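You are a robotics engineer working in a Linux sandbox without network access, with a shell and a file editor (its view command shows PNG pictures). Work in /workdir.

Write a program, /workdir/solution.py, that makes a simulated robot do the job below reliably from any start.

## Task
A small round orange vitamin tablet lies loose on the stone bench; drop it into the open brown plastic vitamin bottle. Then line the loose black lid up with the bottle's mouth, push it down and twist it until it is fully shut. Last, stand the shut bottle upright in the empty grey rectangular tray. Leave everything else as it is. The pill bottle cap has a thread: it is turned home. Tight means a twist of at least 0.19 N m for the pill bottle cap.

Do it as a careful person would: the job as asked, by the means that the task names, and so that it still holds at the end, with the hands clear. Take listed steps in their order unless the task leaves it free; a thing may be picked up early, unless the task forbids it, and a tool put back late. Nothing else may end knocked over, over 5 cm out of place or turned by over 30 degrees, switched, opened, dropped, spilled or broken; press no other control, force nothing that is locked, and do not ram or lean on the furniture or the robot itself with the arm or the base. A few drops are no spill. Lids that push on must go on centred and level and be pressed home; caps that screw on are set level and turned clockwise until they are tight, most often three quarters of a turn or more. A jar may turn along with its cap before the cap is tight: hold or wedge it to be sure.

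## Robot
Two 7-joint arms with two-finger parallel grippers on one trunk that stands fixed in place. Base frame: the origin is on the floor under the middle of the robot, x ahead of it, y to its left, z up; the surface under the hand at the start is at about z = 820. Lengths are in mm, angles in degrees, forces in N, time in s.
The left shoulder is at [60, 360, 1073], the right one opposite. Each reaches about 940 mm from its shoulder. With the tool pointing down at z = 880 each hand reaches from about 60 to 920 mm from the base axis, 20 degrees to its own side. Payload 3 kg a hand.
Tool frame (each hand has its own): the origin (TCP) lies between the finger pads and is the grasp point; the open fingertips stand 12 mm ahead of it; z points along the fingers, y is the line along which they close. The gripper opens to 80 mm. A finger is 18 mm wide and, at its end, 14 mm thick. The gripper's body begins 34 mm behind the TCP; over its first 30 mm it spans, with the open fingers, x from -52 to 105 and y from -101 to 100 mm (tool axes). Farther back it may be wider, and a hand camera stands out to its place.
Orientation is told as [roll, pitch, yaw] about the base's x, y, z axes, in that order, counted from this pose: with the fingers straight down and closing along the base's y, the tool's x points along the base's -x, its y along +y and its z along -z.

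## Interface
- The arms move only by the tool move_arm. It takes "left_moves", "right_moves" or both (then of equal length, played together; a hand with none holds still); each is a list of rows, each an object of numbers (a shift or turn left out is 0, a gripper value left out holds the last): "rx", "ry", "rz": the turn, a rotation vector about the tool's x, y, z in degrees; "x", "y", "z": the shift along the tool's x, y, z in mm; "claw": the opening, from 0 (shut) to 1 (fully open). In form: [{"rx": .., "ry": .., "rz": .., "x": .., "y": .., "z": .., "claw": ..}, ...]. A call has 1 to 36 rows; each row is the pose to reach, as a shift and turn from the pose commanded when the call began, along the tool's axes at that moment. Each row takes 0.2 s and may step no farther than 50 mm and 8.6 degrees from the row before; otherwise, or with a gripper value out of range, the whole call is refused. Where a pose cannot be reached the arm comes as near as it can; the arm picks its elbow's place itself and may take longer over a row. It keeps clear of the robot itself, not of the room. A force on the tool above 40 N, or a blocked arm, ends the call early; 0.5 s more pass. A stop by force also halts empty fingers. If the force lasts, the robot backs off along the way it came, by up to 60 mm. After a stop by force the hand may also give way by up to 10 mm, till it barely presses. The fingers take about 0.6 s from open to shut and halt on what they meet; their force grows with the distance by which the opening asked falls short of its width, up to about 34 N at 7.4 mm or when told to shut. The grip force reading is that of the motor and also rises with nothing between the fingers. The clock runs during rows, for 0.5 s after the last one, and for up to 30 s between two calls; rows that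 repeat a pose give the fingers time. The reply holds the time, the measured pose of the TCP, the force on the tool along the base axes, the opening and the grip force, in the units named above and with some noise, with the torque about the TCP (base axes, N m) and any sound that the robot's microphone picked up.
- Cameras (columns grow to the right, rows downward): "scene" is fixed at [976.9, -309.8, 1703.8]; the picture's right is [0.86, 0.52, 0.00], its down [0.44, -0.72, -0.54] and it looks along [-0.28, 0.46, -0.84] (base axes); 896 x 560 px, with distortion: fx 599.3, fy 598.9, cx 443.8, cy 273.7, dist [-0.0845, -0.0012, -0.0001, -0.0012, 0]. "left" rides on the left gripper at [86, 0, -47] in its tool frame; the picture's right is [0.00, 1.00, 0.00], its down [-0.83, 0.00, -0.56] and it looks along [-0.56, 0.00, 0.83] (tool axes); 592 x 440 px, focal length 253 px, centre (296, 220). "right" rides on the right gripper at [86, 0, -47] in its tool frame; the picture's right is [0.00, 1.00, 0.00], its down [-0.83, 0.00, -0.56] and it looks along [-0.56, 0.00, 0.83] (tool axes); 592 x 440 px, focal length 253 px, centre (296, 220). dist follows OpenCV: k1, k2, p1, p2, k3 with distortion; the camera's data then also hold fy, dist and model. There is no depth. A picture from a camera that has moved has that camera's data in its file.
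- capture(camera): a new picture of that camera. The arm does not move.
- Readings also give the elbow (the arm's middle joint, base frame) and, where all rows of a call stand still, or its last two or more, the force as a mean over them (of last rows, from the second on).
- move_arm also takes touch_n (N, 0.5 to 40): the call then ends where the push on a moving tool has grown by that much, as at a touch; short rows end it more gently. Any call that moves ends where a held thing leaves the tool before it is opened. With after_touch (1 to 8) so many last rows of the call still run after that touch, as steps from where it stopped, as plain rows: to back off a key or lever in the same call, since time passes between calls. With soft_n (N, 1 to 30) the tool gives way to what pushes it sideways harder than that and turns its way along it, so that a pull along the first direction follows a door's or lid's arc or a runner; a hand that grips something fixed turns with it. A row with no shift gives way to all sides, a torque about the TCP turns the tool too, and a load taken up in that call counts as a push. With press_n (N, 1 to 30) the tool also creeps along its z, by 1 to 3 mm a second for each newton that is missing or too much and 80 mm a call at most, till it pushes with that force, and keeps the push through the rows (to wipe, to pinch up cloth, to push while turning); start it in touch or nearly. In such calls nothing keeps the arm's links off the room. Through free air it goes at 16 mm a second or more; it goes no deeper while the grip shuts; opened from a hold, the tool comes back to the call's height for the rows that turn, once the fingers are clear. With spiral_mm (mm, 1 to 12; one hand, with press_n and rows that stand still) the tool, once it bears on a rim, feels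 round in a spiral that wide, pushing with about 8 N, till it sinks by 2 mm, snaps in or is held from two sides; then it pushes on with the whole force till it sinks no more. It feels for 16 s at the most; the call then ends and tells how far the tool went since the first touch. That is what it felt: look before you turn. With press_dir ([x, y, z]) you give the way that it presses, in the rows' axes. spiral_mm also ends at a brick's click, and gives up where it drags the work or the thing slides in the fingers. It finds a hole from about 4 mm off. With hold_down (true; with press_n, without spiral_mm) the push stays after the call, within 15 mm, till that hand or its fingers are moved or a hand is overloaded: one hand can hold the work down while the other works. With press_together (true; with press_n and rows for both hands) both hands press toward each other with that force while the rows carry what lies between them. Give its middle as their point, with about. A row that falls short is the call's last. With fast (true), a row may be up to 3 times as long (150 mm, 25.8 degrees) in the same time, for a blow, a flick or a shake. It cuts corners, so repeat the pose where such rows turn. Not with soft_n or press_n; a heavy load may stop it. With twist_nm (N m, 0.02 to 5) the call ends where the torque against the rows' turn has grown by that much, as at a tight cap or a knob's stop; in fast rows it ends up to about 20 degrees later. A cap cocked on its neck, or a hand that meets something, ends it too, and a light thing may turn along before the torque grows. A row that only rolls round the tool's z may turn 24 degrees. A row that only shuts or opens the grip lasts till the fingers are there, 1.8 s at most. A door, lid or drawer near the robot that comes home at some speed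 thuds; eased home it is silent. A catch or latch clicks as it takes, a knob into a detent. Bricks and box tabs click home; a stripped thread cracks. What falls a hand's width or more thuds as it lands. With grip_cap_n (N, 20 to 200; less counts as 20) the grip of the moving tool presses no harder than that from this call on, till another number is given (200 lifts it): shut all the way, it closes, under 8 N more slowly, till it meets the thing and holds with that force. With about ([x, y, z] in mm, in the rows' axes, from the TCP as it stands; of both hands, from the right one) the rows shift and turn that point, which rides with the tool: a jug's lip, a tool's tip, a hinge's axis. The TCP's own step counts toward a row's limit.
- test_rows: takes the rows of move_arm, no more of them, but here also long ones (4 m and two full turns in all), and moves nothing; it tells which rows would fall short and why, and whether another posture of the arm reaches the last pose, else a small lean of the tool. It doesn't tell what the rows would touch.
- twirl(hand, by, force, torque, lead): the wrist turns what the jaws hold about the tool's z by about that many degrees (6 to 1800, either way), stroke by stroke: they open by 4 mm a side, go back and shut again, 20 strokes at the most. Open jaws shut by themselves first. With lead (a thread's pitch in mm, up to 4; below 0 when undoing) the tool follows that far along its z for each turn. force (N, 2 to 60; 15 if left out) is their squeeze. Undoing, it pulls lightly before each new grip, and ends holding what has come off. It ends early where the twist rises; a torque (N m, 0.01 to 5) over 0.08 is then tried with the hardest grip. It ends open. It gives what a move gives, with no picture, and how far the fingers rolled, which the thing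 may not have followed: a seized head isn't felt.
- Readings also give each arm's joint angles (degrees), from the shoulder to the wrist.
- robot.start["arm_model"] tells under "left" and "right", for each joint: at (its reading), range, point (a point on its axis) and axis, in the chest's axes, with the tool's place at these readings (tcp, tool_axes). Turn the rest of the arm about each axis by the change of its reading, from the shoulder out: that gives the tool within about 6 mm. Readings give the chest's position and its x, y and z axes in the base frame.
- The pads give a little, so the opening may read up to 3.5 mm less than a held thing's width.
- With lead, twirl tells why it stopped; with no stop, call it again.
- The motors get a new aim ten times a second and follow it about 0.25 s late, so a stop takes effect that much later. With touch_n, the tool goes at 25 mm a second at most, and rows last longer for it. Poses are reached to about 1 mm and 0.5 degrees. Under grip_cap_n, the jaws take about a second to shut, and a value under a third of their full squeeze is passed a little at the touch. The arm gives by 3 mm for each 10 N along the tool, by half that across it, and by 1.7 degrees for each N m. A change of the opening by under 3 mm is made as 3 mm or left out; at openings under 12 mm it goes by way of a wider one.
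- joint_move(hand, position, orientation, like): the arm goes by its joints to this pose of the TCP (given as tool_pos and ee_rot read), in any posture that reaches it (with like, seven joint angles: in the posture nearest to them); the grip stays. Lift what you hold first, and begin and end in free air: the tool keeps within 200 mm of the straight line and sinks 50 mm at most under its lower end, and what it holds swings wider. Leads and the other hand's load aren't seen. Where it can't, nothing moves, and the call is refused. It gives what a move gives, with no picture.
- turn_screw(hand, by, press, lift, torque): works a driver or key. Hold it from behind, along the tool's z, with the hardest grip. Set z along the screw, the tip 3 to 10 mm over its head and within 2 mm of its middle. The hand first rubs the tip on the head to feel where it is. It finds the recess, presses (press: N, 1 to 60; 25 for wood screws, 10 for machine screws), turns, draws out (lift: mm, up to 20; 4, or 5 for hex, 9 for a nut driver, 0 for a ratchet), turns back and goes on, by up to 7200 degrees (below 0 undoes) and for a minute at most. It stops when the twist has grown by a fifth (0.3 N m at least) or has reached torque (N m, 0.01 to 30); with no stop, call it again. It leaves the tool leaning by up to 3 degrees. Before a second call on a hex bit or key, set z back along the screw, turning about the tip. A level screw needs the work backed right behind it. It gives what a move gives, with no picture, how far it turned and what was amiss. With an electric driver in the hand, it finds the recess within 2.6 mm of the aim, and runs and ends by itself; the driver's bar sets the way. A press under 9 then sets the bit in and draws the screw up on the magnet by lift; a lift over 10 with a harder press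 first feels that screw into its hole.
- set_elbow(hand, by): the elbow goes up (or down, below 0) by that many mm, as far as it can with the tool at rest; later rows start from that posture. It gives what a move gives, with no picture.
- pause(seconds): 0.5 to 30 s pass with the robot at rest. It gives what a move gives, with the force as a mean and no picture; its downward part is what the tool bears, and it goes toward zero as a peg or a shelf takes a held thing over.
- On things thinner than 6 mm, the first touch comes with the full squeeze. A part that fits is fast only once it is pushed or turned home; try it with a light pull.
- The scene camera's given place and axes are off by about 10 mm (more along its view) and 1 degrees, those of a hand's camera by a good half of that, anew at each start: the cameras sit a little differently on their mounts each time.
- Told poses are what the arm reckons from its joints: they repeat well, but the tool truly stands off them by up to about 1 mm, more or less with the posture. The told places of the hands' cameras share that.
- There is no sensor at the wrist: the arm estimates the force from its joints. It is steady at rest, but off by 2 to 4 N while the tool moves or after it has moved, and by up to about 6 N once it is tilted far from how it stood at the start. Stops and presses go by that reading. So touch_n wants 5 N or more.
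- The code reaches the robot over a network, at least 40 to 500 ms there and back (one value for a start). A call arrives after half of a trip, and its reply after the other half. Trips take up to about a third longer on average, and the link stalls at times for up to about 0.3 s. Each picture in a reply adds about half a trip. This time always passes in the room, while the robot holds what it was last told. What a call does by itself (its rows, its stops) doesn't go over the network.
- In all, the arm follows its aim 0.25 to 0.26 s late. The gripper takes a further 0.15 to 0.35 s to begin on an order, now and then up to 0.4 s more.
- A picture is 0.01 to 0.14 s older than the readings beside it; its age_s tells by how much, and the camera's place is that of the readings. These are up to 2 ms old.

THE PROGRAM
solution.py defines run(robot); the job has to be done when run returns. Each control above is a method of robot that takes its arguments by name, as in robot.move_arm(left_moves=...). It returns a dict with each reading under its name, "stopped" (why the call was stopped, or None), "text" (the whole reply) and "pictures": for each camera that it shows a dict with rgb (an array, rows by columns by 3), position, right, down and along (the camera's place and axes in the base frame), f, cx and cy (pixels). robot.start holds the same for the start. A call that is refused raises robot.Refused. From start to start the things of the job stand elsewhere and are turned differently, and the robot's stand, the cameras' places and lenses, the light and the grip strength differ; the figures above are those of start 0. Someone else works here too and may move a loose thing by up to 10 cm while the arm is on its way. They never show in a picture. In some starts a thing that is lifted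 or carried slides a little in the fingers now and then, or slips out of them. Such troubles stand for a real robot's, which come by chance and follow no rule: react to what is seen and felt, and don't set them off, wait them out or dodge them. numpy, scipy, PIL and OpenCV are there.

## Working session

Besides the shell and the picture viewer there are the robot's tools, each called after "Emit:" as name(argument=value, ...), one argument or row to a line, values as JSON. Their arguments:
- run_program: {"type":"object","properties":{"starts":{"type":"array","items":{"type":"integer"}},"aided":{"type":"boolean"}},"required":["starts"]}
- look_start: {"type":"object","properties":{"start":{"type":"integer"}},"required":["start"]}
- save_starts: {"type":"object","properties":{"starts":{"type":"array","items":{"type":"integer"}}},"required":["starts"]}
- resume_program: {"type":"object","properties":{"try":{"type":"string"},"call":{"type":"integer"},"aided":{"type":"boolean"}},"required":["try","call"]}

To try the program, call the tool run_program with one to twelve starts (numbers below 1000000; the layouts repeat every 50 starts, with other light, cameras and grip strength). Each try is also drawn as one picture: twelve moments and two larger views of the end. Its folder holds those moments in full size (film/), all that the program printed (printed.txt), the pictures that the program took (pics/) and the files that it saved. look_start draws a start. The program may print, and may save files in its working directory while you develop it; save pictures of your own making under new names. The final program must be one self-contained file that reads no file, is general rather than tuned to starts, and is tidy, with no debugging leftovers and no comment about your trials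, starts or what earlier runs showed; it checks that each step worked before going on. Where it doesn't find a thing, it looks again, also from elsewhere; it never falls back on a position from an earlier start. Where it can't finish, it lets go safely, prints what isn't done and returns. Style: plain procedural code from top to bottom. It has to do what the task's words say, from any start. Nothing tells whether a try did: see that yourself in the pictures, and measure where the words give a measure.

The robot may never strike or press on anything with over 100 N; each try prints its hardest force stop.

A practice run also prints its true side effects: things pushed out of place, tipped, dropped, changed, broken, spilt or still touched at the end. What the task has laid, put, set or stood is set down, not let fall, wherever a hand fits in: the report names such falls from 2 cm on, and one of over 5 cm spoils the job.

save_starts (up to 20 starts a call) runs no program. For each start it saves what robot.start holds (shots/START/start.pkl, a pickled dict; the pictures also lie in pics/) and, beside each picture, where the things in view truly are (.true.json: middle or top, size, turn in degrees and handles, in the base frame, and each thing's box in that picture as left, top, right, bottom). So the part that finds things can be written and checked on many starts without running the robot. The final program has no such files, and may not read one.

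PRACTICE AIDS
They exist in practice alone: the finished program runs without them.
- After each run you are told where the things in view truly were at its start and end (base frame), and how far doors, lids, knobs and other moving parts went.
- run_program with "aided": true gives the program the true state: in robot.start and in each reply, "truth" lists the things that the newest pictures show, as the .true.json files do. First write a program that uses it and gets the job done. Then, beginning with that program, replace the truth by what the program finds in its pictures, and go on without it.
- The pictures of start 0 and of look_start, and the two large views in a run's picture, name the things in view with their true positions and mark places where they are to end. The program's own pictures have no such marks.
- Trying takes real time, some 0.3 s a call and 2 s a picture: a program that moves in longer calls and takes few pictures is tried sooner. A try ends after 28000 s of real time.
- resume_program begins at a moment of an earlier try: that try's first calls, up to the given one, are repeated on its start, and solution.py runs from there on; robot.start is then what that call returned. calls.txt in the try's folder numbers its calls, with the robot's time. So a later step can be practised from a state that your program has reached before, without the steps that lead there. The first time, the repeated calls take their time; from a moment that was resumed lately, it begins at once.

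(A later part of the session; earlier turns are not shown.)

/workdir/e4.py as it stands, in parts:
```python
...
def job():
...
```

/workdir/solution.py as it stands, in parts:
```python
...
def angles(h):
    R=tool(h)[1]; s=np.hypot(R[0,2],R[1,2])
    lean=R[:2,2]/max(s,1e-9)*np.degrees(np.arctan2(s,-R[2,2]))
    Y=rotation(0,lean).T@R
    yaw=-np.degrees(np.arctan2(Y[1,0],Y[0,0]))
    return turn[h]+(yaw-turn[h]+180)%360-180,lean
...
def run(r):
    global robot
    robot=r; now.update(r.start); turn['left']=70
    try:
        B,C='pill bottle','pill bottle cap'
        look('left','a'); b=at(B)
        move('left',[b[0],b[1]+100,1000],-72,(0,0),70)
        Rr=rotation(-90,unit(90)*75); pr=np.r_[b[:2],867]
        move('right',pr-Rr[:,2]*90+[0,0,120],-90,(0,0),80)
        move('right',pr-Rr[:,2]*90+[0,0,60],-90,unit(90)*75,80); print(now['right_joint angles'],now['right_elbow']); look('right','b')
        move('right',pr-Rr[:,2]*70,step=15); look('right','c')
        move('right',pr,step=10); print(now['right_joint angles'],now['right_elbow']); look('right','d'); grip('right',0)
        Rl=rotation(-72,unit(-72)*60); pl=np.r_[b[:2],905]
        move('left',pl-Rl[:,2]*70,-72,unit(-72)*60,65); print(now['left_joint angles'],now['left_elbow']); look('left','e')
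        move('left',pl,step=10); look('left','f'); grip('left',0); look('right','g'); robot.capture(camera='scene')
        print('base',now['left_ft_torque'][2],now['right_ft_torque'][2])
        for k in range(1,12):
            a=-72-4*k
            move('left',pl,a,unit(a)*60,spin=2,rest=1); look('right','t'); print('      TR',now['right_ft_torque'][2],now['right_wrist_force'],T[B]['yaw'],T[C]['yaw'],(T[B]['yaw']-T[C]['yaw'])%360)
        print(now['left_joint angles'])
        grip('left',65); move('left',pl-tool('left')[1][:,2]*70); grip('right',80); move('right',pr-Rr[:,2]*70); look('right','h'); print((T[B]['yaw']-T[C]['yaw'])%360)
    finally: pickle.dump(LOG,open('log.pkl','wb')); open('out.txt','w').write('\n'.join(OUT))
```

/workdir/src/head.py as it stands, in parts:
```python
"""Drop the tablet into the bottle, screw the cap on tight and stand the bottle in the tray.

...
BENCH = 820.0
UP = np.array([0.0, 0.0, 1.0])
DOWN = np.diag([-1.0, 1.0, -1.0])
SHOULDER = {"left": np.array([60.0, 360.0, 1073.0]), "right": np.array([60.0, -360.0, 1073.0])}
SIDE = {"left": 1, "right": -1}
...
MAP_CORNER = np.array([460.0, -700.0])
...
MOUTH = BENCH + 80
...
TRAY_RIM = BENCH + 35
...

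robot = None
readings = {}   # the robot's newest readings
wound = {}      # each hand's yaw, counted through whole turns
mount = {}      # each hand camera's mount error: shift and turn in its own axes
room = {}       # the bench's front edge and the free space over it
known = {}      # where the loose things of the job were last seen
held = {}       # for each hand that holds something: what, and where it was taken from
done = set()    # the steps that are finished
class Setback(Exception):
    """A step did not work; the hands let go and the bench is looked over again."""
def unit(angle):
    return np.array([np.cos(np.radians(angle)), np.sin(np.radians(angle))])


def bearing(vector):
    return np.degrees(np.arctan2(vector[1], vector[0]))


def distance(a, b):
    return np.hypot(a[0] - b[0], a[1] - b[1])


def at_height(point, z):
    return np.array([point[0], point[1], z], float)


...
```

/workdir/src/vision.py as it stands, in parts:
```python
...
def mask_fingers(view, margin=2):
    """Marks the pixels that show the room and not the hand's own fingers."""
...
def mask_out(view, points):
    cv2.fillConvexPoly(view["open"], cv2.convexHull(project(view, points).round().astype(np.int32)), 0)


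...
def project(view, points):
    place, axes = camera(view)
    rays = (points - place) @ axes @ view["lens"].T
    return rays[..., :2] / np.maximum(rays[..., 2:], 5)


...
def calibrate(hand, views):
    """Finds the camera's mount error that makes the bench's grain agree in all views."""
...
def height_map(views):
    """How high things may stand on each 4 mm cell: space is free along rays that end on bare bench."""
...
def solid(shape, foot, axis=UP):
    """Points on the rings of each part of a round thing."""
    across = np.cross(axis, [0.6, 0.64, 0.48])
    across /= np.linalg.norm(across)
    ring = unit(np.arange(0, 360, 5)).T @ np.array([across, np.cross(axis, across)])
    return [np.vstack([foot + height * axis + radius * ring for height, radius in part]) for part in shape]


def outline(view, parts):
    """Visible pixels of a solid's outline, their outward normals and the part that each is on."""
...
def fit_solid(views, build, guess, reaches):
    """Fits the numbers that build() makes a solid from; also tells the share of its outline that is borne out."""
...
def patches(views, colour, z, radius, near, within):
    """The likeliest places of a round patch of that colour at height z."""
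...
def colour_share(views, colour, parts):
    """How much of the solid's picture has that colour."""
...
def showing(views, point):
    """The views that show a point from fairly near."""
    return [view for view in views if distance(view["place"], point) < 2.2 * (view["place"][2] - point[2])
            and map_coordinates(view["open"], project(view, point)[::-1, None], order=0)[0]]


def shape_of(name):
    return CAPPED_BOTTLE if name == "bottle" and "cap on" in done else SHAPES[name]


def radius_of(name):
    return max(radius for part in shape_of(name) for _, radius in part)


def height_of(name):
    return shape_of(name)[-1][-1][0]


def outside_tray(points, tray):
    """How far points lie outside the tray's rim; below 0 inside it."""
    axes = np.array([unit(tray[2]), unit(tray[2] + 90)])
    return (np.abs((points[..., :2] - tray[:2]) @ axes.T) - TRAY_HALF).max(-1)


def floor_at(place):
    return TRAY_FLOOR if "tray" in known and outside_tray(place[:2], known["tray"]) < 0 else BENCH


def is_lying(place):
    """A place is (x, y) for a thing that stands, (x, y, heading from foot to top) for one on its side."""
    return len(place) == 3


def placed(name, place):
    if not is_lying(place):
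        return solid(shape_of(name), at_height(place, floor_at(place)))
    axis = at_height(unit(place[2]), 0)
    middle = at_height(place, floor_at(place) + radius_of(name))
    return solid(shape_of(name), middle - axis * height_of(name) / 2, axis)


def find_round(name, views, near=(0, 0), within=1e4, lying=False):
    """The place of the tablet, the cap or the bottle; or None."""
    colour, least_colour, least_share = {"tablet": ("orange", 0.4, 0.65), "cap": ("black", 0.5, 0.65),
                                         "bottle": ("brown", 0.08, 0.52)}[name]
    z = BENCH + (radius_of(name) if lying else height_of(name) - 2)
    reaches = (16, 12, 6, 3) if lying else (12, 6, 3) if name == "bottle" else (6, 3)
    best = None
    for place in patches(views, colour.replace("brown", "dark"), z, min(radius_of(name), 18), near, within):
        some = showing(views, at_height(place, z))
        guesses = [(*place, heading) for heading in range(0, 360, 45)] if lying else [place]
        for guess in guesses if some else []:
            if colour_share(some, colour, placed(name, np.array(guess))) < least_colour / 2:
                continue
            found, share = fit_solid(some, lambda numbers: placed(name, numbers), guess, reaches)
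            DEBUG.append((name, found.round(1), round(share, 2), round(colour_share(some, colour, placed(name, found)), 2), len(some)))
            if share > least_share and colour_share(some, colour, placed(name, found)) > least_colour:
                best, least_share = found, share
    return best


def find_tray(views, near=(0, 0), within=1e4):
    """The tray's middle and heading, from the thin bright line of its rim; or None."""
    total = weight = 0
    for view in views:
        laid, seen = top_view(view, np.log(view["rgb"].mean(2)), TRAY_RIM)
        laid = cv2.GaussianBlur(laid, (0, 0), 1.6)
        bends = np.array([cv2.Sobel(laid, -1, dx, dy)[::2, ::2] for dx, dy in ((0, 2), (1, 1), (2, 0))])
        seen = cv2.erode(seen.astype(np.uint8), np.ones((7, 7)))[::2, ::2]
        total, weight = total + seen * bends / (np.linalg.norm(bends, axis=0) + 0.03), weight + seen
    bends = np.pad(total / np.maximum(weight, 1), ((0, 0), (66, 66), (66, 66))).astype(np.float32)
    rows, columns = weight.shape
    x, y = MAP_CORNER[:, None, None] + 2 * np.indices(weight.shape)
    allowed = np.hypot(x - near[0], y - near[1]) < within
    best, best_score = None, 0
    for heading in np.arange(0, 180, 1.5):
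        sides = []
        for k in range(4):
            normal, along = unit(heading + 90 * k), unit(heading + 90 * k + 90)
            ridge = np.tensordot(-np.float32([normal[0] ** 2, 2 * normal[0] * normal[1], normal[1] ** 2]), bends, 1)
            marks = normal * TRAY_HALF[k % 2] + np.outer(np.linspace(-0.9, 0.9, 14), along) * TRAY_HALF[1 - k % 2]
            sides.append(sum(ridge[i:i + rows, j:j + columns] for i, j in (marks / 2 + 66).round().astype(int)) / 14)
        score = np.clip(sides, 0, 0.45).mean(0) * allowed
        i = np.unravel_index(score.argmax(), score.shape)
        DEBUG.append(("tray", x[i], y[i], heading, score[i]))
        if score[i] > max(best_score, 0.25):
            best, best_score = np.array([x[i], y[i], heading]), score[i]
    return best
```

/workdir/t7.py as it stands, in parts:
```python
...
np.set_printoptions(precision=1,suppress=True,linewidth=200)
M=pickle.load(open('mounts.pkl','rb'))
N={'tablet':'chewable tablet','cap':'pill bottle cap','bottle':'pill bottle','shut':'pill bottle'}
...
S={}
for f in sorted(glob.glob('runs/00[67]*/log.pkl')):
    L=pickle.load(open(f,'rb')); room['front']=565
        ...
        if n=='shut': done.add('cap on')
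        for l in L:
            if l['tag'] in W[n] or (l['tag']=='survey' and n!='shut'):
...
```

```bash
cd /workdir && python3 - <<'E'
s=open('src/vision.py').read()
a=s.index('    z = BENCH + (radius_of(name) if lying'); b=s.index('def find_tray')
s=s[:a]+'''    z = BENCH + (radius_of(name) if lying else min(height_of(name) - 2, 55))
    reaches = (16, 12, 6, 3) if lying else (12, 6, 3) if name == "bottle" else (6, 3)
    places = [np.array(near[:2], float)] + patches(views, colour, z, radius_of(name), near, within)
    if name == "bottle":
        places += patches(views, "dark", z if lying else MOUTH, 17, near, within)
    best = None
    for place in places:
        some = showing(views, at_height(place, z))
        guesses = [(*place, heading) for heading in range(0, 360, 45)] if lying else [place]
        for guess in guesses if some else []:
            if colour_share(some, colour, placed(name, np.array(guess))) < least_colour / 2:
                continue
            found, share = fit_solid(some, lambda numbers: placed(name, numbers), guess, reaches)
            DEBUG.append((name, found.round(1), round(share, 2), round(colour_share(some, colour, placed(name, found)), 2), len(some)))
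            if share > least_share and colour_share(some, colour, placed(name, found)) > least_colour:
                best, least_share = found, share
    return best


'''+s[b:]
s=s.replace('{"tablet": ("orange", 0.4, 0.65), "cap": ("black", 0.5, 0.65),','{"tablet": ("orange", 0.35, 0.75), "cap": ("black", 0.5, 0.7),').replace('"bottle": ("brown", 0.08, 0.52)}','"bottle": ("brown", 0.07, 0.48)}')
s+='''
def find(name, views, near=(0, 0), within=1e4):
    """Looks for a thing in all the views together, then in each alone; standing first, then on its side."""
    groups = [views] + [[view] for view in reversed(views) if len(views) > 1]
    for lying, group in itertools.product((False, True) if name in ("cap", "bottle") else (False,), groups):
        if name == "tray":
            place = find_tray(group, near, within)
        else:
            place = find_round(name, group, near, within, lying) if group is views or not lying else None
        if place is not None:
            return place
    return None

'''
open('src/vision.py','w').write(s)
E
cat > src/motion.py <<'E'

# ---------------------------------------------------------------- moving

def rotation(yaw, pitch):
    """The tool's axes: turned by yaw, the fingers leaning by pitch from straight down toward the yaw's direction."""
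    return Rotation.from_euler("ZY", [yaw, -pitch], degrees=True).as_matrix() @ DOWN


def tool(hand):
    axes = Rotation.from_euler("xyz", readings[hand + "_ee_rot"], degrees=True).as_matrix() @ DOWN
    return np.array(readings[hand + "_tool_pos"], float), axes


def attitude(hand):
    axes = tool(hand)[1]
    yaw = wound[hand] + (bearing(axes[:, 1]) - 90 - wound[hand] + 180) % 360 - 180
    return yaw, np.degrees(np.arctan2(axes[:2, 2] @ unit(yaw), -axes[2, 2]))


def gap_of(hand):
    return readings[hand + "_width"]


def play(hand, rows, **options):
    readings.update(robot.move_arm(**{hand + "_moves": rows}, **options))
    return readings["stopped"]


def move(hand, point=None, yaw=None, pitch=None, gap=None, step=40, **options):
    """Goes in a straight line. With touch_n it tells whether it touched; any other stop is a setback."""
    point = tool(hand)[0] if point is None else np.array(point, float)
    goal = np.array([now if wanted is None else wanted for wanted, now in zip((yaw, pitch), attitude(hand))])
    share = 0
    while share < 1:
        (start, axes), angles = tool(hand), np.array(attitude(hand))
        count = int(max(np.linalg.norm(point - start) / step, np.abs(goal - angles).sum() / 8)) + 1
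        rows = []
        for share in np.arange(1, min(count, 35) + 1) / count:
            turn = Rotation.from_matrix(axes.T @ rotation(*(angles + share * (goal - angles)))).as_rotvec(degrees=True)
            rows.append(dict(zip(("x", "y", "z", "rx", "ry", "rz"), [*map(float, (point - start) @ axes * share),
                                                                     *map(float, turn)])))
            if gap is not None:
                rows[-1]["claw"] = gap / 80
        stopped = play(hand, rows + rows[-1:], **options)
        moved = 1 - np.linalg.norm(point - tool(hand)[0]) / max(np.linalg.norm(point - start), 1e-6)
        wound[hand] = angles[0] + (np.clip(moved, 0, share) if stopped else share) * (goal[0] - angles[0])
        if hand in held and gap_of(hand) < held[hand]["gap"] - 8:
            raise Setback(f"the {held.pop(hand)['name']} slipped out of the fingers")
        if stopped and "touch_n" in options and "left the tool" not in stopped:
            return True
        if stopped:
            raise Setback(f"the {hand} hand was stopped: {stopped}")
    if np.linalg.norm(point - tool(hand)[0]) > 12:
        raise Setback(f"the {hand} hand fell short of where it was sent")
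    return False


def settle(hand, point, yaw, pitch):
    """Goes to a pose and takes out what error is left."""
    for _ in range(4):
        move(hand, point, yaw, pitch, step=12)
        if distance(tool(hand)[0], point) < 0.25:
            break


def travel(hand, point, yaw, pitch=0, gap=None):
    """Takes an empty hand to a pose by way of free air."""
    start = tool(hand)[0]
    if distance(start, point) > 30 or abs(yaw - attitude(hand)[0]) > 20:
        if start[2] < CRUISE - 5:
            move(hand, at_height(start, CRUISE))
        move(hand, at_height(point, max(point[2], CRUISE)), yaw, pitch, gap)
    if np.linalg.norm(tool(hand)[0] - point) > 3 or abs(yaw - attitude(hand)[0]) > 2:
        move(hand, point, yaw, pitch, gap)


def back_off(hand, by):
    point, axes = tool(hand)
    move(hand, point - by * axes[:, 2], step=20)


def park(hand):
    travel(hand, np.array([480, 380 * SIDE[hand], 1120]), 0, 0, 80)


def other(hand):
    return "left" if hand == "right" else "right"


def set_jaws(hand, gap, force=200):
    play(hand, [{"claw": float(gap) / 80}] * 2, grip_cap_n=force)


def grasp(hand, name, width, force=GENTLE):
    set_jaws(hand, 0, force)
    if not width - 4 < gap_of(hand) < width + 2.5:
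        raise Setback(f"the fingers shut to {gap_of(hand):.0f} mm, not on the {name}")


def look(hand):
    return make_view(robot.capture(camera=hand)["pictures"][hand], hand, tool(hand), gap_of(hand))


# ---------------------------------------------------------------- choosing poses

def azimuth(hand, point):
    return bearing(point[:2] - SHOULDER[hand][:2])


def reaches(hand, point, yaw, pitch):
    """Whether the wrist's place is in easy reach and its last joint well within its range."""
    along = rotation(yaw, pitch)[:, 2]
    arm = point - 207 * along - SHOULDER[hand]
    stretch = np.hypot(arm @ along, np.linalg.norm(np.cross(arm, along)) - 88)
    return stretch < 700 and -200 < SIDE[hand] * (yaw - azimuth(hand, point)) < 110


def hand_points(gap):
    """Points on the outside of the fingers, the gripper's body, the camera and the wrist, in the tool's axes."""
    fingers = [(x, side * (gap / 2 + y), z) for x in (-9, 9) for side in (-1, 1)
               for y, z in ((0, 12), (14, 12), (18, -10), (35, -30))]
    body = [(side * x, y, z) for side in (-1, 1) for x, z in ((20, -34), (27, -75)) for y in np.linspace(-101, 101, 13)]
    fittings = [(x, y, z) for y in (-16, 16) for x, z in ((-53, -42), (-53, -78), (-35, -42), (95, -47),
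                                                          (109, -65), (72, -61), (50, -80))]
    wrist = [(*50 * unit(angle), z) for angle in range(0, 360, 45) for z in (-110, -160, -210)]
    return np.array(fingers + body + fittings + wrist)


def crowding(points, apart_from, margin):
    """A cost that grows as points come within a margin of things, or within 8 mm above them."""
    heights = points[:, 2] - BENCH
    cells = (points[:, :2] - MAP_CORNER) / 4
    level = np.maximum(heights - 8, 0) // 10
    gaps = map_coordinates(room["free"], [level, cells[:, 0], cells[:, 1]], order=0, mode="nearest")
    cost = 0.2 * (np.maximum(margin - gaps, 0) ** 2).sum()
    for name, place in known.items():
        if name in apart_from:
            continue
        if name == "tray":
            beside, top = np.abs(outside_tray(points, place)) - 2, TRAY_RIM - BENCH
        elif is_lying(place):
            beside, top = distance(points.T, place) - height_of(name) / 2 - 10, 2 * radius_of(name)
        else:
            beside, top = distance(points.T, place) - radius_of(name), height_of(name)
        cost += (np.maximum(margin - np.maximum(beside, (heights - top) * margin / 8), 0) ** 2).sum()
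    return cost


def hand_crowding(point, yaw, pitch, gap, apart_from):
    points = point + hand_points(gap) @ rotation(yaw, pitch).T
    return crowding(points, apart_from, 20) + 1e4 * (points[16:, 2].min() < BENCH + 5)


def choose_grip(name, points, gap, hands=("left", "right"), most_pitch=40):
    """The hand, yaw and pitch that serve best at all these points: in reach, leaning little, clear of things."""
    choices = []
    for hand, swing in itertools.product(hands, range(-100, 101, 10)):
        yaw = np.mean([azimuth(hand, point) for point in points]) + swing
        for pitch in range(0, most_pitch + 1, 4):
            if all(reaches(hand, point, yaw, pitch) for point in points):
                cost = sum(hand_crowding(point, yaw, pitch, gap, [name]) for point in points)
                cost += 4 * pitch + 0.2 * abs(swing) + 0.3 * distance(points[0], SHOULDER[hand])
                choices.append((cost, hand, yaw, pitch))
                break
    return min(choices)[1:] if choices else None


def carry_height(name, start, end):
    """The lowest lift that takes a thing over what lies between two places, and a cost for that way."""
    way = np.linspace(start[:2], end[:2], int(distance(start, end) / 10) + 2)
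    return min((crowding(np.c_[way, np.full(len(way), BENCH + lift)], [name], radius_of(name) + 8) + lift, lift)
               for lift in (9, 15, 25, 48, 95))[::-1]

E
cat > src/job.py <<'E'

# ---------------------------------------------------------------- looking round

def sweep(hand, poses):
    """Pictures of the hand's half of the bench; the poses are given for the left hand."""
    park(other(hand))
    views = []
    for x, y, z, yaw, pitch in poses:
        travel(hand, np.array([x, y * SIDE[hand], z]), yaw * SIDE[hand], pitch, 80)
        views.append(look(hand))
    return views


def first_survey():
    """Calibrates both hand cameras, finds the things and maps what else stands on the bench."""
    views = []
    for hand in ("right", "left"):
        mount[hand] = np.zeros(6)
        own = sweep(hand, SURVEY)
        if not calibrate(hand, own):
            own += sweep(hand, SECOND_SURVEY)
            if not calibrate(hand, own):
                raise Setback(f"the {hand} camera could not be calibrated")
        views += own
    heights, room["front"] = height_map(views)
    find_all(views)
    cells = MAP_CORNER + 4 * np.indices(heights.shape).transpose(1, 2, 0)
    for name, place in known.items():
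        heights[outside_tray(cells, place) < 45 if name == "tray"
                else distance(cells.transpose(2, 0, 1), place) < radius_of(name) + 32] = 0
    room["free"] = np.array([4 * cv2.distanceTransform((heights <= max(level, 20)).astype(np.uint8), cv2.DIST_L2, 3)
                             for level in range(0, 140, 10)]).clip(0, 100)


def needed():
    return ["tray", "bottle"] + ["cap"] * ("cap on" not in done) + ["tablet"] * ("tablet in" not in done)


def find_all(views):
    """Finds the things anew, and looks from other places for any that is missing."""
    known.clear()
    for poses in (None, SECOND_SURVEY, THIRD_SURVEY):
        if poses:
            views = sweep("left", poses) + sweep("right", poses)
        for name in needed():
            place = known[name] if name in known else find(name, views)
            if place is not None:
                known[name] = place
        if len(known) == len(needed()):
            break
    if "tablet in" in done and "cap on" not in done:
        spilt = find("tablet", views)
        if spilt is not None:
            known["tablet"] = spilt
            done.discard("tablet in")


def where(name):
    if name not in known:
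        raise Setback(f"the {name} was not found")
    return known[name]


def look_at(hand, name):
    """Takes a new look at a thing and tells how far it is from where it was thought to be."""
    view, before = look(hand), where(name)
    if hand in held:
        mask_out(view, np.vstack(held_solid(hand, held[hand]["offset"], 1.5)))
    place = find(name, [view], before, 140)
    if place is None:
        raise Setback(f"the {name} is not where it was")
    known[name] = place
    return distance(place, before) + 100 * (len(place) != len(before))


# ---------------------------------------------------------------- picking up and setting down

def grip_point(name, place, yaw, pitch):
    """Where the tool's middle goes to hold a standing thing."""
    if name == "bottle":
        return at_height(place, floor_at(place) + 58)
    tips = at_height(place, floor_at(place) + (1 if name == "tablet" else 6) + 9 * np.sin(np.radians(pitch)))
    return tips - 12 * rotation(yaw, pitch)[:, 2]


def home_in(hand, name, aim, yaw, pitch, gap):
    """Brings the open hand over a thing with two looks on the way; False if the thing has been moved."""
    park(other(hand))
    along = rotation(yaw, pitch)[:, 2]
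    top = 0 if is_lying(known[name]) else max(height_of(name) - 58, 0)
    travel(hand, aim() - (90 + top) * along, yaw, pitch, gap)
    if look_at(hand, name) > 12:
        return False
    move(hand, aim() - (36 + top) * along, yaw, pitch, gap, step=20)
    return look_at(hand, name) < 5


def pick(hand, name, yaw, pitch):
    """Grips a standing thing where it stands; False if it has been moved."""
    def aim():
        return grip_point(name, known[name], yaw, pitch)

    if not home_in(hand, name, aim, yaw, pitch, JAWS[name]):
        return False
    along = rotation(yaw, pitch)[:, 2]
    if name == "tablet":
        move(hand, aim() - 9 * along, yaw, pitch, step=12, touch_n=12)
        move(hand, aim() + 4 * along, yaw, pitch, step=2, touch_n=6)
        if tool(hand)[0][2] > aim()[2] + 2.5:
            raise Setback("the fingers met something before they reached the tablet")
        move(hand, at_height(aim(), tool(hand)[0][2] + 0.8), yaw, pitch)
    elif move(hand, aim(), yaw, pitch, step=8, touch_n=10):
        raise Setback(f"the fingers met something before they reached the {name}")
    grasp(hand, name, 2 * radius_of(name))
    take(hand, name, at_height(known[name], floor_at(known[name])), UP)
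    return True


def take(hand, name, foot, axis):
    """Notes how a thing that has just been gripped sits in the hand."""
    point, axes = tool(hand)
    x, _, z = (foot - point) @ axes
    held[hand] = {"name": name, "gap": gap_of(hand), "from": known.pop(name), "axis": axis @ axes,
                  "offset": np.array([x, 0, z, 0])}


def held_pose(hand, offset):
    """The held thing's foot and axis, from its shift in the tool's axes and its swing between the pads."""
    point, axes = tool(hand)
    swung = axes @ Rotation.from_euler("y", offset[3], degrees=True).as_matrix()
    return point + swung @ offset[:3], swung @ held[hand]["axis"]


def held_solid(hand, offset, margin=0):
    shape = [[(height + margin * np.sign(height - 3), radius + margin) for height, radius in part]
             for part in shape_of(held[hand]["name"])]
    return solid(shape, *held_pose(hand, offset))


def check_hold(hand):
    """Measures anew how the held thing sits, as it may have slid; tells its foot and its tilt."""
    view, offset = look(hand), held[hand]["offset"]
    mask_fingers(view, 0.5)
    level, share = fit_solid([view], lambda xy: held_solid(hand, [*xy, *offset[2:]]), offset[:2], (3,))
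    free, free_share = fit_solid([view], lambda numbers: held_solid(hand, numbers), offset, (10, 6, 3))
    DEBUG.append(("hold", offset.round(1), level.round(2), round(share, 2), free.round(1), round(free_share, 2)))
    if max(share, free_share) > 0.4:
        slid = free_share > share + 0.1 or distance(level, offset) > 1.5
        held[hand]["offset"] = free if slid else np.array([*level, *offset[2:]])
    foot, axis = held_pose(hand, held[hand]["offset"])
    return foot, np.degrees(np.arccos(min(axis[2], 1)))


def carry(hand, place, z, step=25, **options):
    """Moves the held thing's foot to a place and a height."""
    foot = held_pose(hand, held[hand]["offset"])[0]
    return move(hand, tool(hand)[0] + at_height(foot if place is None else place, z) - foot, step=step, **options)


def set_down(hand, place):
    """Lowers the held thing till it stands at a place, lets go and draws the hand away."""
    name, floor = held[hand]["name"], floor_at(place)
    if held_pose(hand, held[hand]["offset"])[0][2] > floor + 12:
        carry(hand, place, floor + 8, step=6, touch_n=7)
    touched = carry(hand, place, floor - 8, step=2, touch_n=6)
    foot = held_pose(hand, held[hand]["offset"])[0]
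    if not touched or foot[2] > floor + 14:
        carry(hand, None, foot[2] + 10)
        raise Setback(f"the {name} did not come to rest at the height of the bench")
    let_go(hand)
    known[name] = foot[:2]


def let_go(hand):
    name = held.pop(hand)["name"]
    set_jaws(hand, JAWS[name])
    back_off(hand, 60 if name == "bottle" else 40)


def shift(name, place):
    """Moves a standing thing to another place on the bench, no higher than it has to."""
    start = known[name]
    grip = choose_grip(name, [grip_point(name, point, 0, 0) for point in (start, place)], JAWS[name])
    if grip is None:
        raise Setback(f"the {name} is out of reach")
    hand, yaw, pitch = grip
    lift = carry_height(name, start, place)[0]
    if pick(hand, name, yaw, pitch):
        carry(hand, None, BENCH + lift, step=10)
        carry(hand, place, BENCH + lift)
        set_down(hand, place)


# ---------------------------------------------------------------- a place to work

def holder_pose(place, heading):
    """The right hand holds the bottle's body from the side that the heading points to."""
    return at_height(place, BENCH + 47), heading, -75


def turner_pose(place, heading, turned):
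    """The left hand holds the cap from the far side and swings round the bottle's axis."""
    return at_height(place, BENCH + 85), heading + 16 - turned, 60


def twisting_cost(place, heading):
    loose = ["bottle", "cap", "tablet"]
    poses = [holder_pose(place, heading)] + [turner_pose(place, heading, turned) for turned in (0, STROKE)]
    return abs(heading + 90) + sum(hand_crowding(point - back * rotation(yaw, pitch)[:, 2], yaw, pitch, 60, loose)
                                   for point, yaw, pitch in poses for back in (0, 35))


def spot_cost(place):
    """How poor a place is for the bottle while the steps that are left are done on it."""
    cost = min(twisting_cost(place, heading) for heading in HEADINGS)
    cost += 10 * max(room["front"] + 60 - place[0], 0) + 10 * max(place[0] - 750, place[1] - 30, -200 - place[1], 0)
    cost += 1e3 * (outside_tray(place, where("tray")) < 50)
    if "cap on" not in done:
        cost += 1e3 * (not reaches("left", at_height(place, MOUTH + 65), 0, 0))
        cost += sum(10 * max(95 - distance(place, known[name]), 0) for name in ("cap", "tablet") if name in known)
    return cost


def bottle_is_ready():
    """Whether the bottle stands where both hands can work on it; if not, it is brought there."""
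    place = where("bottle")
    if not is_lying(place) and spot_cost(place) < 120:
        return True
    spots = [np.array(spot, float) for spot in itertools.product(range(620, 751, 15), range(-200, 31, 15))]
    spot = min(spots, key=lambda spot: spot_cost(spot) + carry_height("bottle", place, spot)[1]
               + 0.1 * distance(spot, place) + max(room["front"] + 110 - spot[0], 0))
    if is_lying(place):
        stand_up("bottle", spot)
    elif spot_cost(place) < spot_cost(spot) + 60:
        return True
    else:
        shift("bottle", spot)
    return False


def stand_up(name, spot):
    raise Setback(f"the {name} lies on its side")


# ---------------------------------------------------------------- the four steps

def over_mouth(hand, height, yaw, pitch):
    """Takes the held thing over the bottle and follows the bottle if that has been moved."""
    for _ in range(4):
        goal = at_height(known["bottle"], MOUTH + height)
        if is_lying(known["bottle"]) or not reaches(hand, goal, yaw, pitch):
            break
        move(hand, goal, yaw, pitch, step=25)
        foot, tilt = check_hold(hand)
        if look_at(hand, "bottle") < 4:
            return foot, tilt
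    raise Setback("the bottle is no longer where this hand can work on it")


def drop_tablet():
    if not bottle_is_ready():
        return
    grip = choose_grip("tablet", [grip_point("tablet", where("tablet"), 0, 0)], JAWS["tablet"])
    if grip is None:
        raise Setback("the tablet is out of reach")
    hand, yaw, pitch = grip
    if not pick(hand, "tablet", yaw, pitch):
        return
    carry(hand, None, MOUTH + 15, step=20)
    _, yaw, pitch = choose_grip("bottle", [at_height(known["bottle"], MOUTH + 45)], 20, [hand])
    over_mouth(hand, 45, yaw, pitch)
    carry(hand, known["bottle"], MOUTH + 4 + 9 * np.sin(np.radians(pitch)), step=10, touch_n=8)
    if distance(check_hold(hand)[0], known["bottle"]) > 2.5 or look_at(hand, "bottle") > 2.5:
        raise Setback("the tablet is not over the bottle's mouth")
    del held[hand]
    set_jaws(hand, 30)
    back_off(hand, 30)
    travel(hand, at_height(known["bottle"] + 80 * unit(yaw), CRUISE), yaw, pitch, 80)
    if find("tablet", [look(hand)]) is not None:
        raise Setback("the tablet fell beside the bottle")
    done.add("tablet in")


def seat_cap(yaw):
    """Lines the held cap up with the mouth and lowers it; if it lands on the rim, tries a little to one side."""
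    for nudges in (((0, 0), (0.8, 0), (-0.8, 0)), ((0, 0), (0, 0.8), (0, -0.8)),
                   ((1.6, 0), (-1.6, 0), (1, 1), (-1, -1)), ((1, -1), (-1, 1), (2.4, 0), (-2.4, 0))):
        foot, tilt = over_mouth("left", 65, yaw, 0)
        if tilt > 3:
            raise Setback("the cap has slid and sits askew in the fingers")
        point, axes = tool("left")
        for nudge in nudges:
            level = at_height(known["bottle"], MOUTH) + point - foot + axes @ [*nudge, 0]
            settle("left", level + 2.5 * UP, yaw, 0)
            move("left", level - 16 * UP, yaw, 0, step=2, touch_n=7)
            DEBUG.append(("seat", nudge, (tool("left")[0] - level).round(1)))
            if tool("left")[0][2] < level[2] - 14:
                raise Setback("the cap met no bottle")
            if tool("left")[0][2] < level[2] - 6:
                return
    raise Setback("the cap does not go over the bottle's neck")


def put_cap_on():
    if not bottle_is_ready():
        return
    place = where("cap")
    grip = choose_grip("cap", [grip_point("cap", place, 0, 0)], JAWS["cap"], ["left"], 0)
    if grip is None:
        spots = [known["bottle"] + 120 * unit(angle) for angle in range(60, 121, 15)]
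        shift("cap", min(spots, key=lambda spot: carry_height("cap", spot, spot)[1]))
        return
    if not pick("left", "cap", *grip[1:]):
        return
    carry("left", None, MOUTH + 15, step=20)
    yaw = azimuth("left", known["bottle"]) + 104
    seat_cap(yaw)
    set_jaws("left", 0)
    rows = [{}] * 3 + [{"rz": 8.0 * count} for count in range(1, 34)]
    stopped = play("left", rows, press_n=20, about=[*map(float, held["left"]["offset"][:2]), 0.0])
    wound["left"] = yaw - (130 if stopped else 264)
    del held["left"]
    done.add("cap on")
    play("left", [{"z": -4.0}, {"z": -8.0}, {"z": -12.0}])
    set_jaws("left", JAWS["bottle"])
    back_off("left", 50)
    look_at("left", "bottle")


def twist():
    """Half the difference of the two wrists' torques about the bottle's axis."""
    return (readings["left_ft_torque"][2] - readings["right_ft_torque"][2]) / 2


def tighten_cap():
    if not bottle_is_ready():
        return
    heading = min(HEADINGS, key=lambda heading: twisting_cost(known["bottle"], heading))
    park("right")
    travel("left", at_height(known["bottle"], MOUTH + 65), heading + 16, 0, JAWS["bottle"])
    if look_at("left", "bottle") > 8:
        return
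    seen_by_left = known["bottle"]
    travel("left", at_height(seen_by_left - 110 * unit(heading), CRUISE), heading + 16)
    point, yaw, pitch = holder_pose(known["bottle"], heading)
    along = rotation(yaw, pitch)[:, 2]
    travel("right", at_height(point - 90 * along, CRUISE), yaw + 25, -15, 80)
    move("right", point - 90 * along + 60 * UP, yaw, pitch)
    move("right", point - 70 * along, yaw, pitch, step=15)
    if look_at("right", "bottle") > 5:
        withdraw("right")
        return
    if move("right", holder_pose(known["bottle"], heading)[0], yaw, pitch, step=8, touch_n=12):
        raise Setback("the right hand met something on its way to the bottle")
    grasp("right", "bottle", 43, 200)
    point, yaw, pitch = turner_pose(seen_by_left, heading, 0)
    move("left", point - 70 * rotation(yaw, pitch)[:, 2], yaw, pitch)
    if move("left", point, yaw, pitch, step=8, touch_n=12):
        raise Setback("the left hand met something on its way to the cap")
    for _ in range(10):
        grasp("left", "cap", 37, 200)
        slack = twist()
        for turned in range(3, STROKE + 1, 3):
            move("left", *turner_pose(seen_by_left, heading, turned))
            DEBUG.append(("twist", turned, round(twist() - slack, 2)))
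            if twist() - slack > TIGHT:
                done.add("cap tight")
                break
        set_jaws("left", JAWS["bottle"])
        if "cap tight" in done:
            break
        move("left", *turner_pose(seen_by_left, heading, 0))
    withdraw("left")
    withdraw("right")
    if "cap tight" not in done:
        raise Setback("the cap turns without getting tight")


def withdraw(hand):
    """Opens an empty hand, draws it back along its fingers and brings it upright in free air."""
    if gap_of(hand) < 60 and tool(hand)[0][2] < MOUTH + 30:
        set_jaws(hand, min(gap_of(hand) + 25, 80))
    if tool(hand)[0][2] < CRUISE - 30:
        back_off(hand, 70)
        move(hand, tool(hand)[0] + 60 * UP)
    yaw, pitch = attitude(hand)
    if abs(pitch) > 45:
        move(hand, at_height(tool(hand)[0], CRUISE + 10), yaw - 25 * SIDE[hand] * (pitch < 0), 0)


def spot_in_tray():
    """The middle of the tray, or a place nearer to the robot in it if the middle is far."""
    tray = where("tray")
    spots = [tray[:2] + along * unit(tray[2]) for along in (0, -30, 30, -55, 55)]
    return min(spots, key=lambda spot: max(distance(spot, SHOULDER["left"]), 760) + max(room["front"] + 40 - spot[0], 0))


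def stand_in_tray():
    if is_lying(where("bottle")):
        bottle_is_ready()
        return
    points = [grip_point("bottle", place, 0, 0) for place in (known["bottle"], spot_in_tray())]
    grip = choose_grip("bottle", points, JAWS["bottle"])
    if grip is None:
        if bottle_is_ready():
            raise Setback("the tray is out of reach")
        return
    hand, yaw, pitch = grip
    if not pick(hand, "bottle", yaw, pitch):
        return
    carry(hand, None, TRAY_RIM + 15, step=15)
    for _ in range(4):
        check_hold(hand)
        carry(hand, None, TRAY_RIM + 15)
        carry(hand, spot_in_tray(), TRAY_RIM + 15)
        if look_at(hand, "tray") < 20:
            break
    else:
        raise Setback("the tray does not stay in one place")
    check_hold(hand)
    set_down(hand, spot_in_tray())
    travel(hand, at_height(tool(hand)[0] - 20 * unit(yaw), CRUISE + 30), yaw, pitch, 80)
    look_at(hand, "tray")
    look_at(hand, "bottle")
    if not is_lying(known["bottle"]) and outside_tray(known["bottle"], known["tray"]) < -20:
        done.add("in tray")


def free_hands():
    """Puts back whatever a hand still holds and takes both hands clear of the bench."""
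    for hand in ("left", "right"):
        try:
            if hand in held and gap_of(hand) > held[hand]["gap"] - 8:
                place = held[hand]["from"]
                carry(hand, None, max(held_pose(hand, held[hand]["offset"])[0][2], MOUTH + 12), step=15)
                carry(hand, place, MOUTH + 12)
                set_down(hand, place[:2])
        except (Setback, robot.Refused) as trouble:
            print("While putting it back:", trouble)
        held.pop(hand, None)
        try:
            withdraw(hand)
            park(hand)
        except (Setback, robot.Refused) as trouble:
            print("While drawing back:", trouble)


def run(given_robot):
    global robot
    robot = given_robot
    for state in (readings, room, known, held, done):
        state.clear()
    readings.update(robot.start)
    wound.update(left=0.0, right=0.0)
    steps = {"tablet in": drop_tablet, "cap on": put_cap_on, "cap tight": tighten_cap, "in tray": stand_in_tray}
    setbacks, unsure = 0, False
    for _ in range(40):
        try:
            if "free" not in room:
                first_survey()
            elif unsure:
                find_all(sweep("left", SURVEY) + sweep("right", SURVEY))
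            unsure = False
            next(step for name, step in steps.items() if name not in done)()
        except (Setback, robot.Refused) as trouble:
            print("Setback:", trouble)
            free_hands()
            setbacks, unsure = setbacks + 1, True
        if len(done) == len(steps) or setbacks > 8:
            break
    free_hands()
    missing = [name for name in steps if name not in done]
    print("Not done: " + ", ".join(missing) if missing else "The shut bottle stands in the tray with the tablet in it.")
E
python3 - <<'E'
s=open('/workdir/src/head.py').read()
s=s.replace('''robot = None
''','''# Camera poses of the left hand, mirrored for the right: x, y, z, yaw, pitch.
SURVEY = [(600, 430, 1100, 20, -10), (700, 330, 1030, 80, 0), (690, 260, 1160, 0, 0), (700, 230, 1030, -80, 0),
          (640, 100, 1100, -20, -15)]
SECOND_SURVEY = [(680, 520, 1080, 30, 0), (760, 330, 1060, 0, -10), (580, 260, 1060, 0, -15), (700, 60, 1060, -40, 0)]
THIRD_SURVEY = [(640, 560, 1040, 60, 0), (780, 440, 1020, -20, 0), (620, 300, 1020, -60, 0), (740, 170, 1020, 20, 0),
                (600, 40, 1020, -70, 0)]

CRUISE = BENCH + 180    # an empty hand passes over everything at this height
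JAWS = {"tablet": 38, "cap": 54, "bottle": 64}
GENTLE = 20             # N, the grip for carrying
HEADINGS = (-90, -75, -105)
STROKE = 36             # how far the cap is turned in one hold while it is tightened
TIGHT = 0.55            # N m as read; the wrists' own friction adds up to 0.25 to the cap's twist

robot = None
''',1)
open('/workdir/src/head.py','w').write(s)
E
cat > src/debug.py <<'E'

import pickle, builtins, traceback, time as _time
OUT=[]; VIEWS=[]
class _D(list):
    def append(self,x):
        if x[0] in('hold','seat','twist'): OUT.append('        '+' '.join(map(str,x)))
        elif x[0]!='tray' and x[2]>.35: OUT.append('            '+' '.join(map(str,x)))
DEBUG=_D()
np.set_printoptions(precision=1,suppress=True)
def print(*a):
    OUT.append('>>> '+' '.join(map(str,a))); builtins.print(round(readings.get('time',0)),*a)
_play,_make,_run,_find=play,make_view,run,find
NCALL=[0]
def play(hand,rows,**o):
    s=_play(hand,rows,**o); r=readings; NCALL[0]+=1
    fs=[f.name for f in traceback.extract_stack()[:-1] if f.name not in('run','move','<module>')][-3:]
    ex=[l for l in r['text'].split('\n') if not l.startswith(('left_','right_','time','chest','left joints','right joints','left joint','right joint'))]
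    OUT.append(f"{NCALL[0]:3d} {r['time']:6.1f} {'/'.join(fs)} {hand[0]} {r[hand+'_tool_pos']} {np.round(attitude(hand))} F{r[hand+'_wrist_force']} w{r[hand+'_width']} g{r[hand+'_gripper_force']} q{np.round(r[hand+'_joint angles']).astype(int)} {ex or ''}")
    if ex and any(w in ' '.join(ex) for w in('thud','crack','left the')): builtins.print(round(r['time']),ex)
    return s
def make_view(picture,hand,pose,gap):
    NCALL[0]+=1; OUT.append(f'{NCALL[0]:3d} view {len(VIEWS)} {hand}')
    VIEWS.append(dict(pic=picture,hand=hand,pose=pose,gap=gap,done=set(done),known=dict(known),held=pickle.loads(pickle.dumps(held)),tag=[f.name for f in traceback.extract_stack()[:-1]][-4:]))
    return _make(picture,hand,pose,gap)
def find(name,views,*a):
    p=_find(name,views,*a); OUT.append(f'        find {name} in {len(views)} -> {p}'); return p
def run(r):
    try: _run(r)
    except Exception: builtins.print(traceback.format_exc()); OUT.append(traceback.format_exc())
    finally:
        open('out.txt','w').write('\n'.join(OUT)+'\n'); pickle.dump(dict(views=VIEWS,mount=mount,room=room),open('log.pkl','wb'))
E
cat > build.sh <<'E'
cd /workdir
if [ "$1" = final ]; then cat src/head.py src/vision.py src/motion.py src/job.py | grep -v 'DEBUG.append' > solution.py
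else cat src/head.py src/vision.py src/motion.py src/job.py src/debug.py $2 > solution.py; fi
python3 -m pyflakes solution.py 2>/dev/null; python3 -c "import solution"
E
cat > vis.py <<'E'
DEBUG=[]
exec(''.join(open('/workdir/src/%s.py'%n).read() for n in('head','vision','motion','job')))
E
sh build.sh; sed -i 's/^    for l in L:$/    for l in []:/' t7.py; python3 t7.py; df -h /workdir | tail -1
```

```text
wrong runs/007_start5/log.pkl bottle survey [ 637.7 -106.2] [ 632. -110.  860.] ('bottle', array([ 637.7, -106.2]), np.float64(0.51), np.float64(0.43), 1)
('tablet', 'survey') 49 err 0.5 3.1 share 0.95 1.00 col 0.35 miss 4 wrong 0 false 0.58
('tablet', 'hover chewable tablet') 13 err 0.5 1.4 share 0.93 1.00 col 0.79 miss 0 wrong 0 false 0.28
('tablet', 'near chewable tablet') 13 err 0.5 1.5 share 0.97 1.00 col 0.84 miss 0 wrong 0 false 0.00
('cap', 'survey') 52 err 0.8 3.0 share 0.74 1.00 col 0.52 miss 3 wrong 0 false 0.64
('cap', 'hover pill bottle cap') 13 err 1.0 2.2 share 0.82 0.99 col 0.97 miss 0 wrong 0 false 0.31
('cap', 'near pill bottle cap') 13 err 1.1 1.9 share 0.89 0.96 col 0.97 miss 0 wrong 0 false 0.30
('bottle', 'survey') 44 err 0.8 2.4 share 0.58 0.82 col 0.37 miss 0 wrong 1 false 0.69
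('bottle', 'hover pill bottle') 6 err 0.6 1.1 share 0.53 0.67 col 0.53 miss 0 wrong 0 false 0.17
('bottle', 'near pill bottle') 6 err 0.7 1.5 share 0.70 0.77 col 0.55 miss 0 wrong 0 false 0.23
('bottle', 'tablet over bottle') 12 err 0.6 1.4 share 0.67 0.77 col 0.55 miss 1 wrong 0 false 0.37
('bottle', 'into bottle') 13 err 0.5 1.2 share 0.99 1.00 col 0.43 miss 0 wrong 0 false 0.00
('bottle', 'cap over bottle') 13 err 0.5 1.5 share 0.60 0.69 col 0.49 miss 0 wrong 0 false 0.32
('shut', 'closed bottle') 9 err 0.6 1.0 share 0.67 0.81 col 0.13 miss 0 wrong 0 false 0.18
('shut', 'end') 7 err 1.0 1.5 share 0.64 0.69 col 0.12 miss 0 wrong 0 false 0.14
/dev/vda        252G  2.1G   80G   3% /
```

```bash
cd /workdir && cat > t9.py <<'E'
import sys,glob,pickle,time
from vis import *
M=pickle.load(open('mounts.pkl','rb')); R=[]
for f in sorted(glob.glob('runs/00[67]*/log.pkl')):
    L=pickle.load(open(f,'rb')); room['front']=565
    for h in('left','right'): mount[h]=M[f,h]
    for l in L:
        if l['tag'] in('hover pill bottle','tablet over bottle','cap over bottle','closed bottle'):
            done.clear()
            if l['tag']=='closed bottle': done.add('cap on')
            v=make_view(l,l['hand'],l['tool'],l['width']); c=np.array(l['truth']['pill bottle']['centre'][:2],float)
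            x,sh=fit_solid([v],lambda q:placed('bottle',q),c,(3,)); P=placed('bottle',x)
            o=np.clip(project(v,at_height(x,875)).round().astype(int)-[60,75],0,None); S=3
            im=cv2.resize(l['rgb'][o[1]:o[1]+150,o[0]:o[0]+120,::-1],None,fx=S,fy=S,interpolation=cv2.INTER_CUBIC)
            for q in outline(v,P)[0]: cv2.circle(im,tuple(np.round((q[:2]-o+.5)*S-.5).astype(int)),1,(0,255,0),-1)
            cv2.putText(im,f'{f[9:16]} {sh:.2f} {find_round("bottle",[v],c+3,140)}',(4,16),0,.5,(0,0,255)); R.append((sh,im))
R.sort(key=lambda r:r[0]); cv2.imwrite('v/a.png',np.vstack([np.hstack([r[1] for r in R[k:k+5]]) for k in(0,5)]))
E
python3 t9.py
```

```text
(no output)
```

View /workdir/v/a.png

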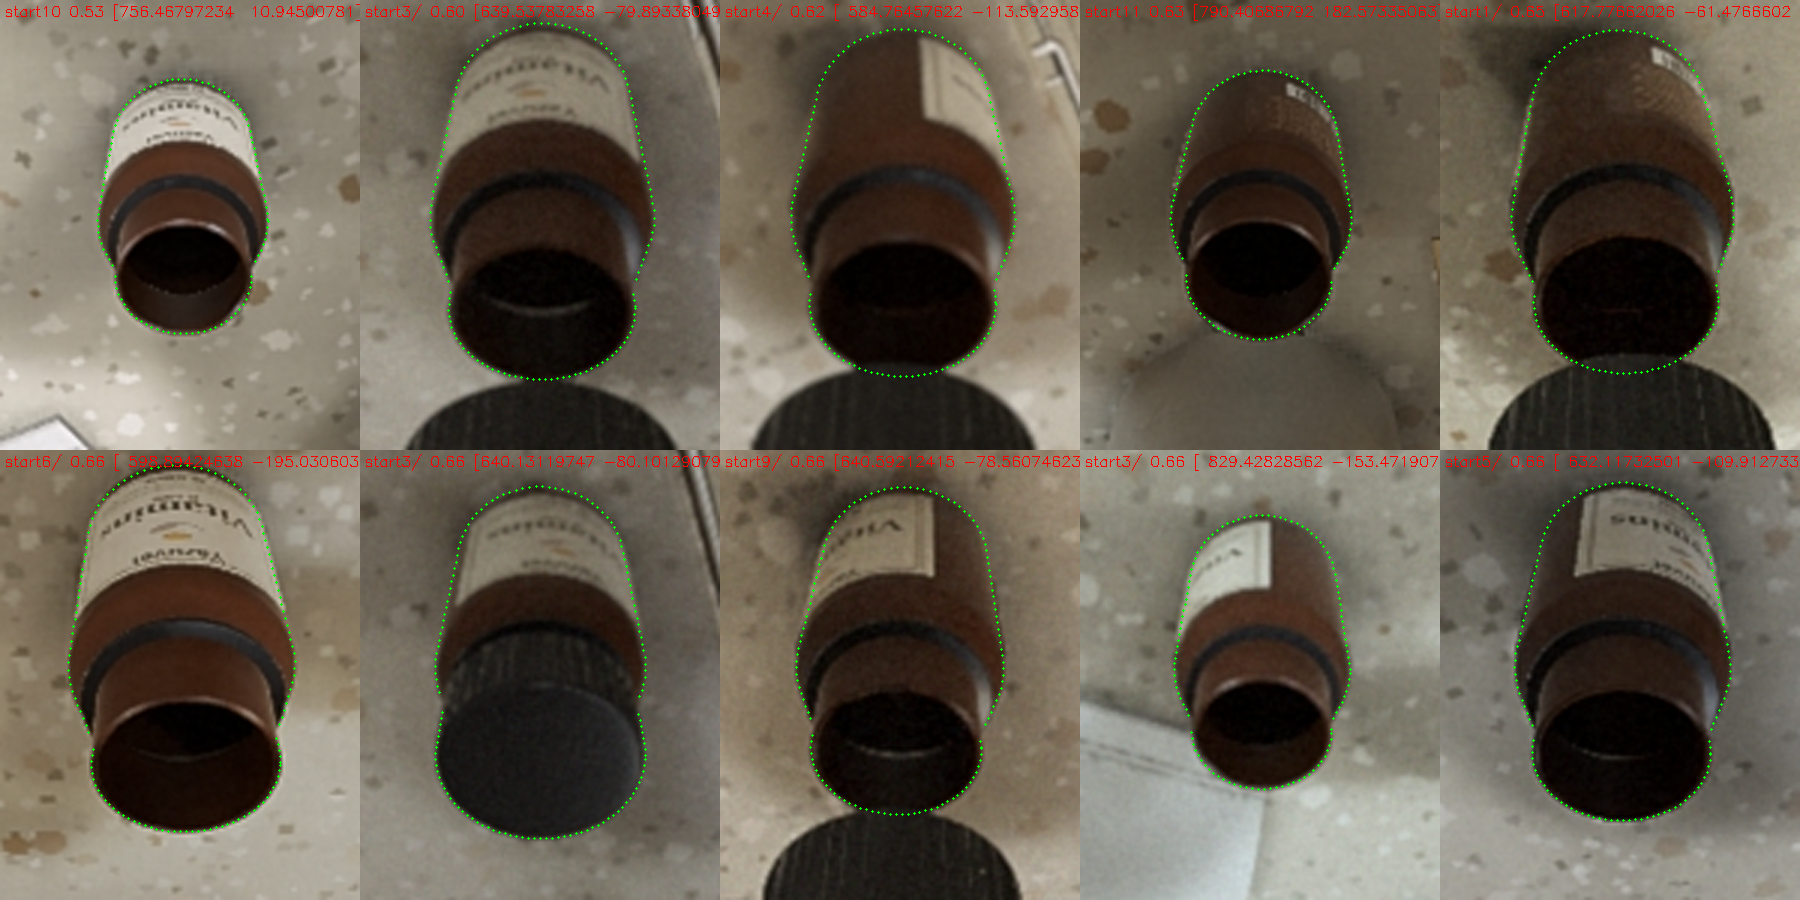

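```bash
cd /workdir && sed -i 's/"bottle": ("brown", 0.07, 0.48)}/"bottle": ("brown", 0.07 if "cap on" in done else 0.2, 0.42)}/' src/vision.py && sh build.sh
```

```text
(no output)
```

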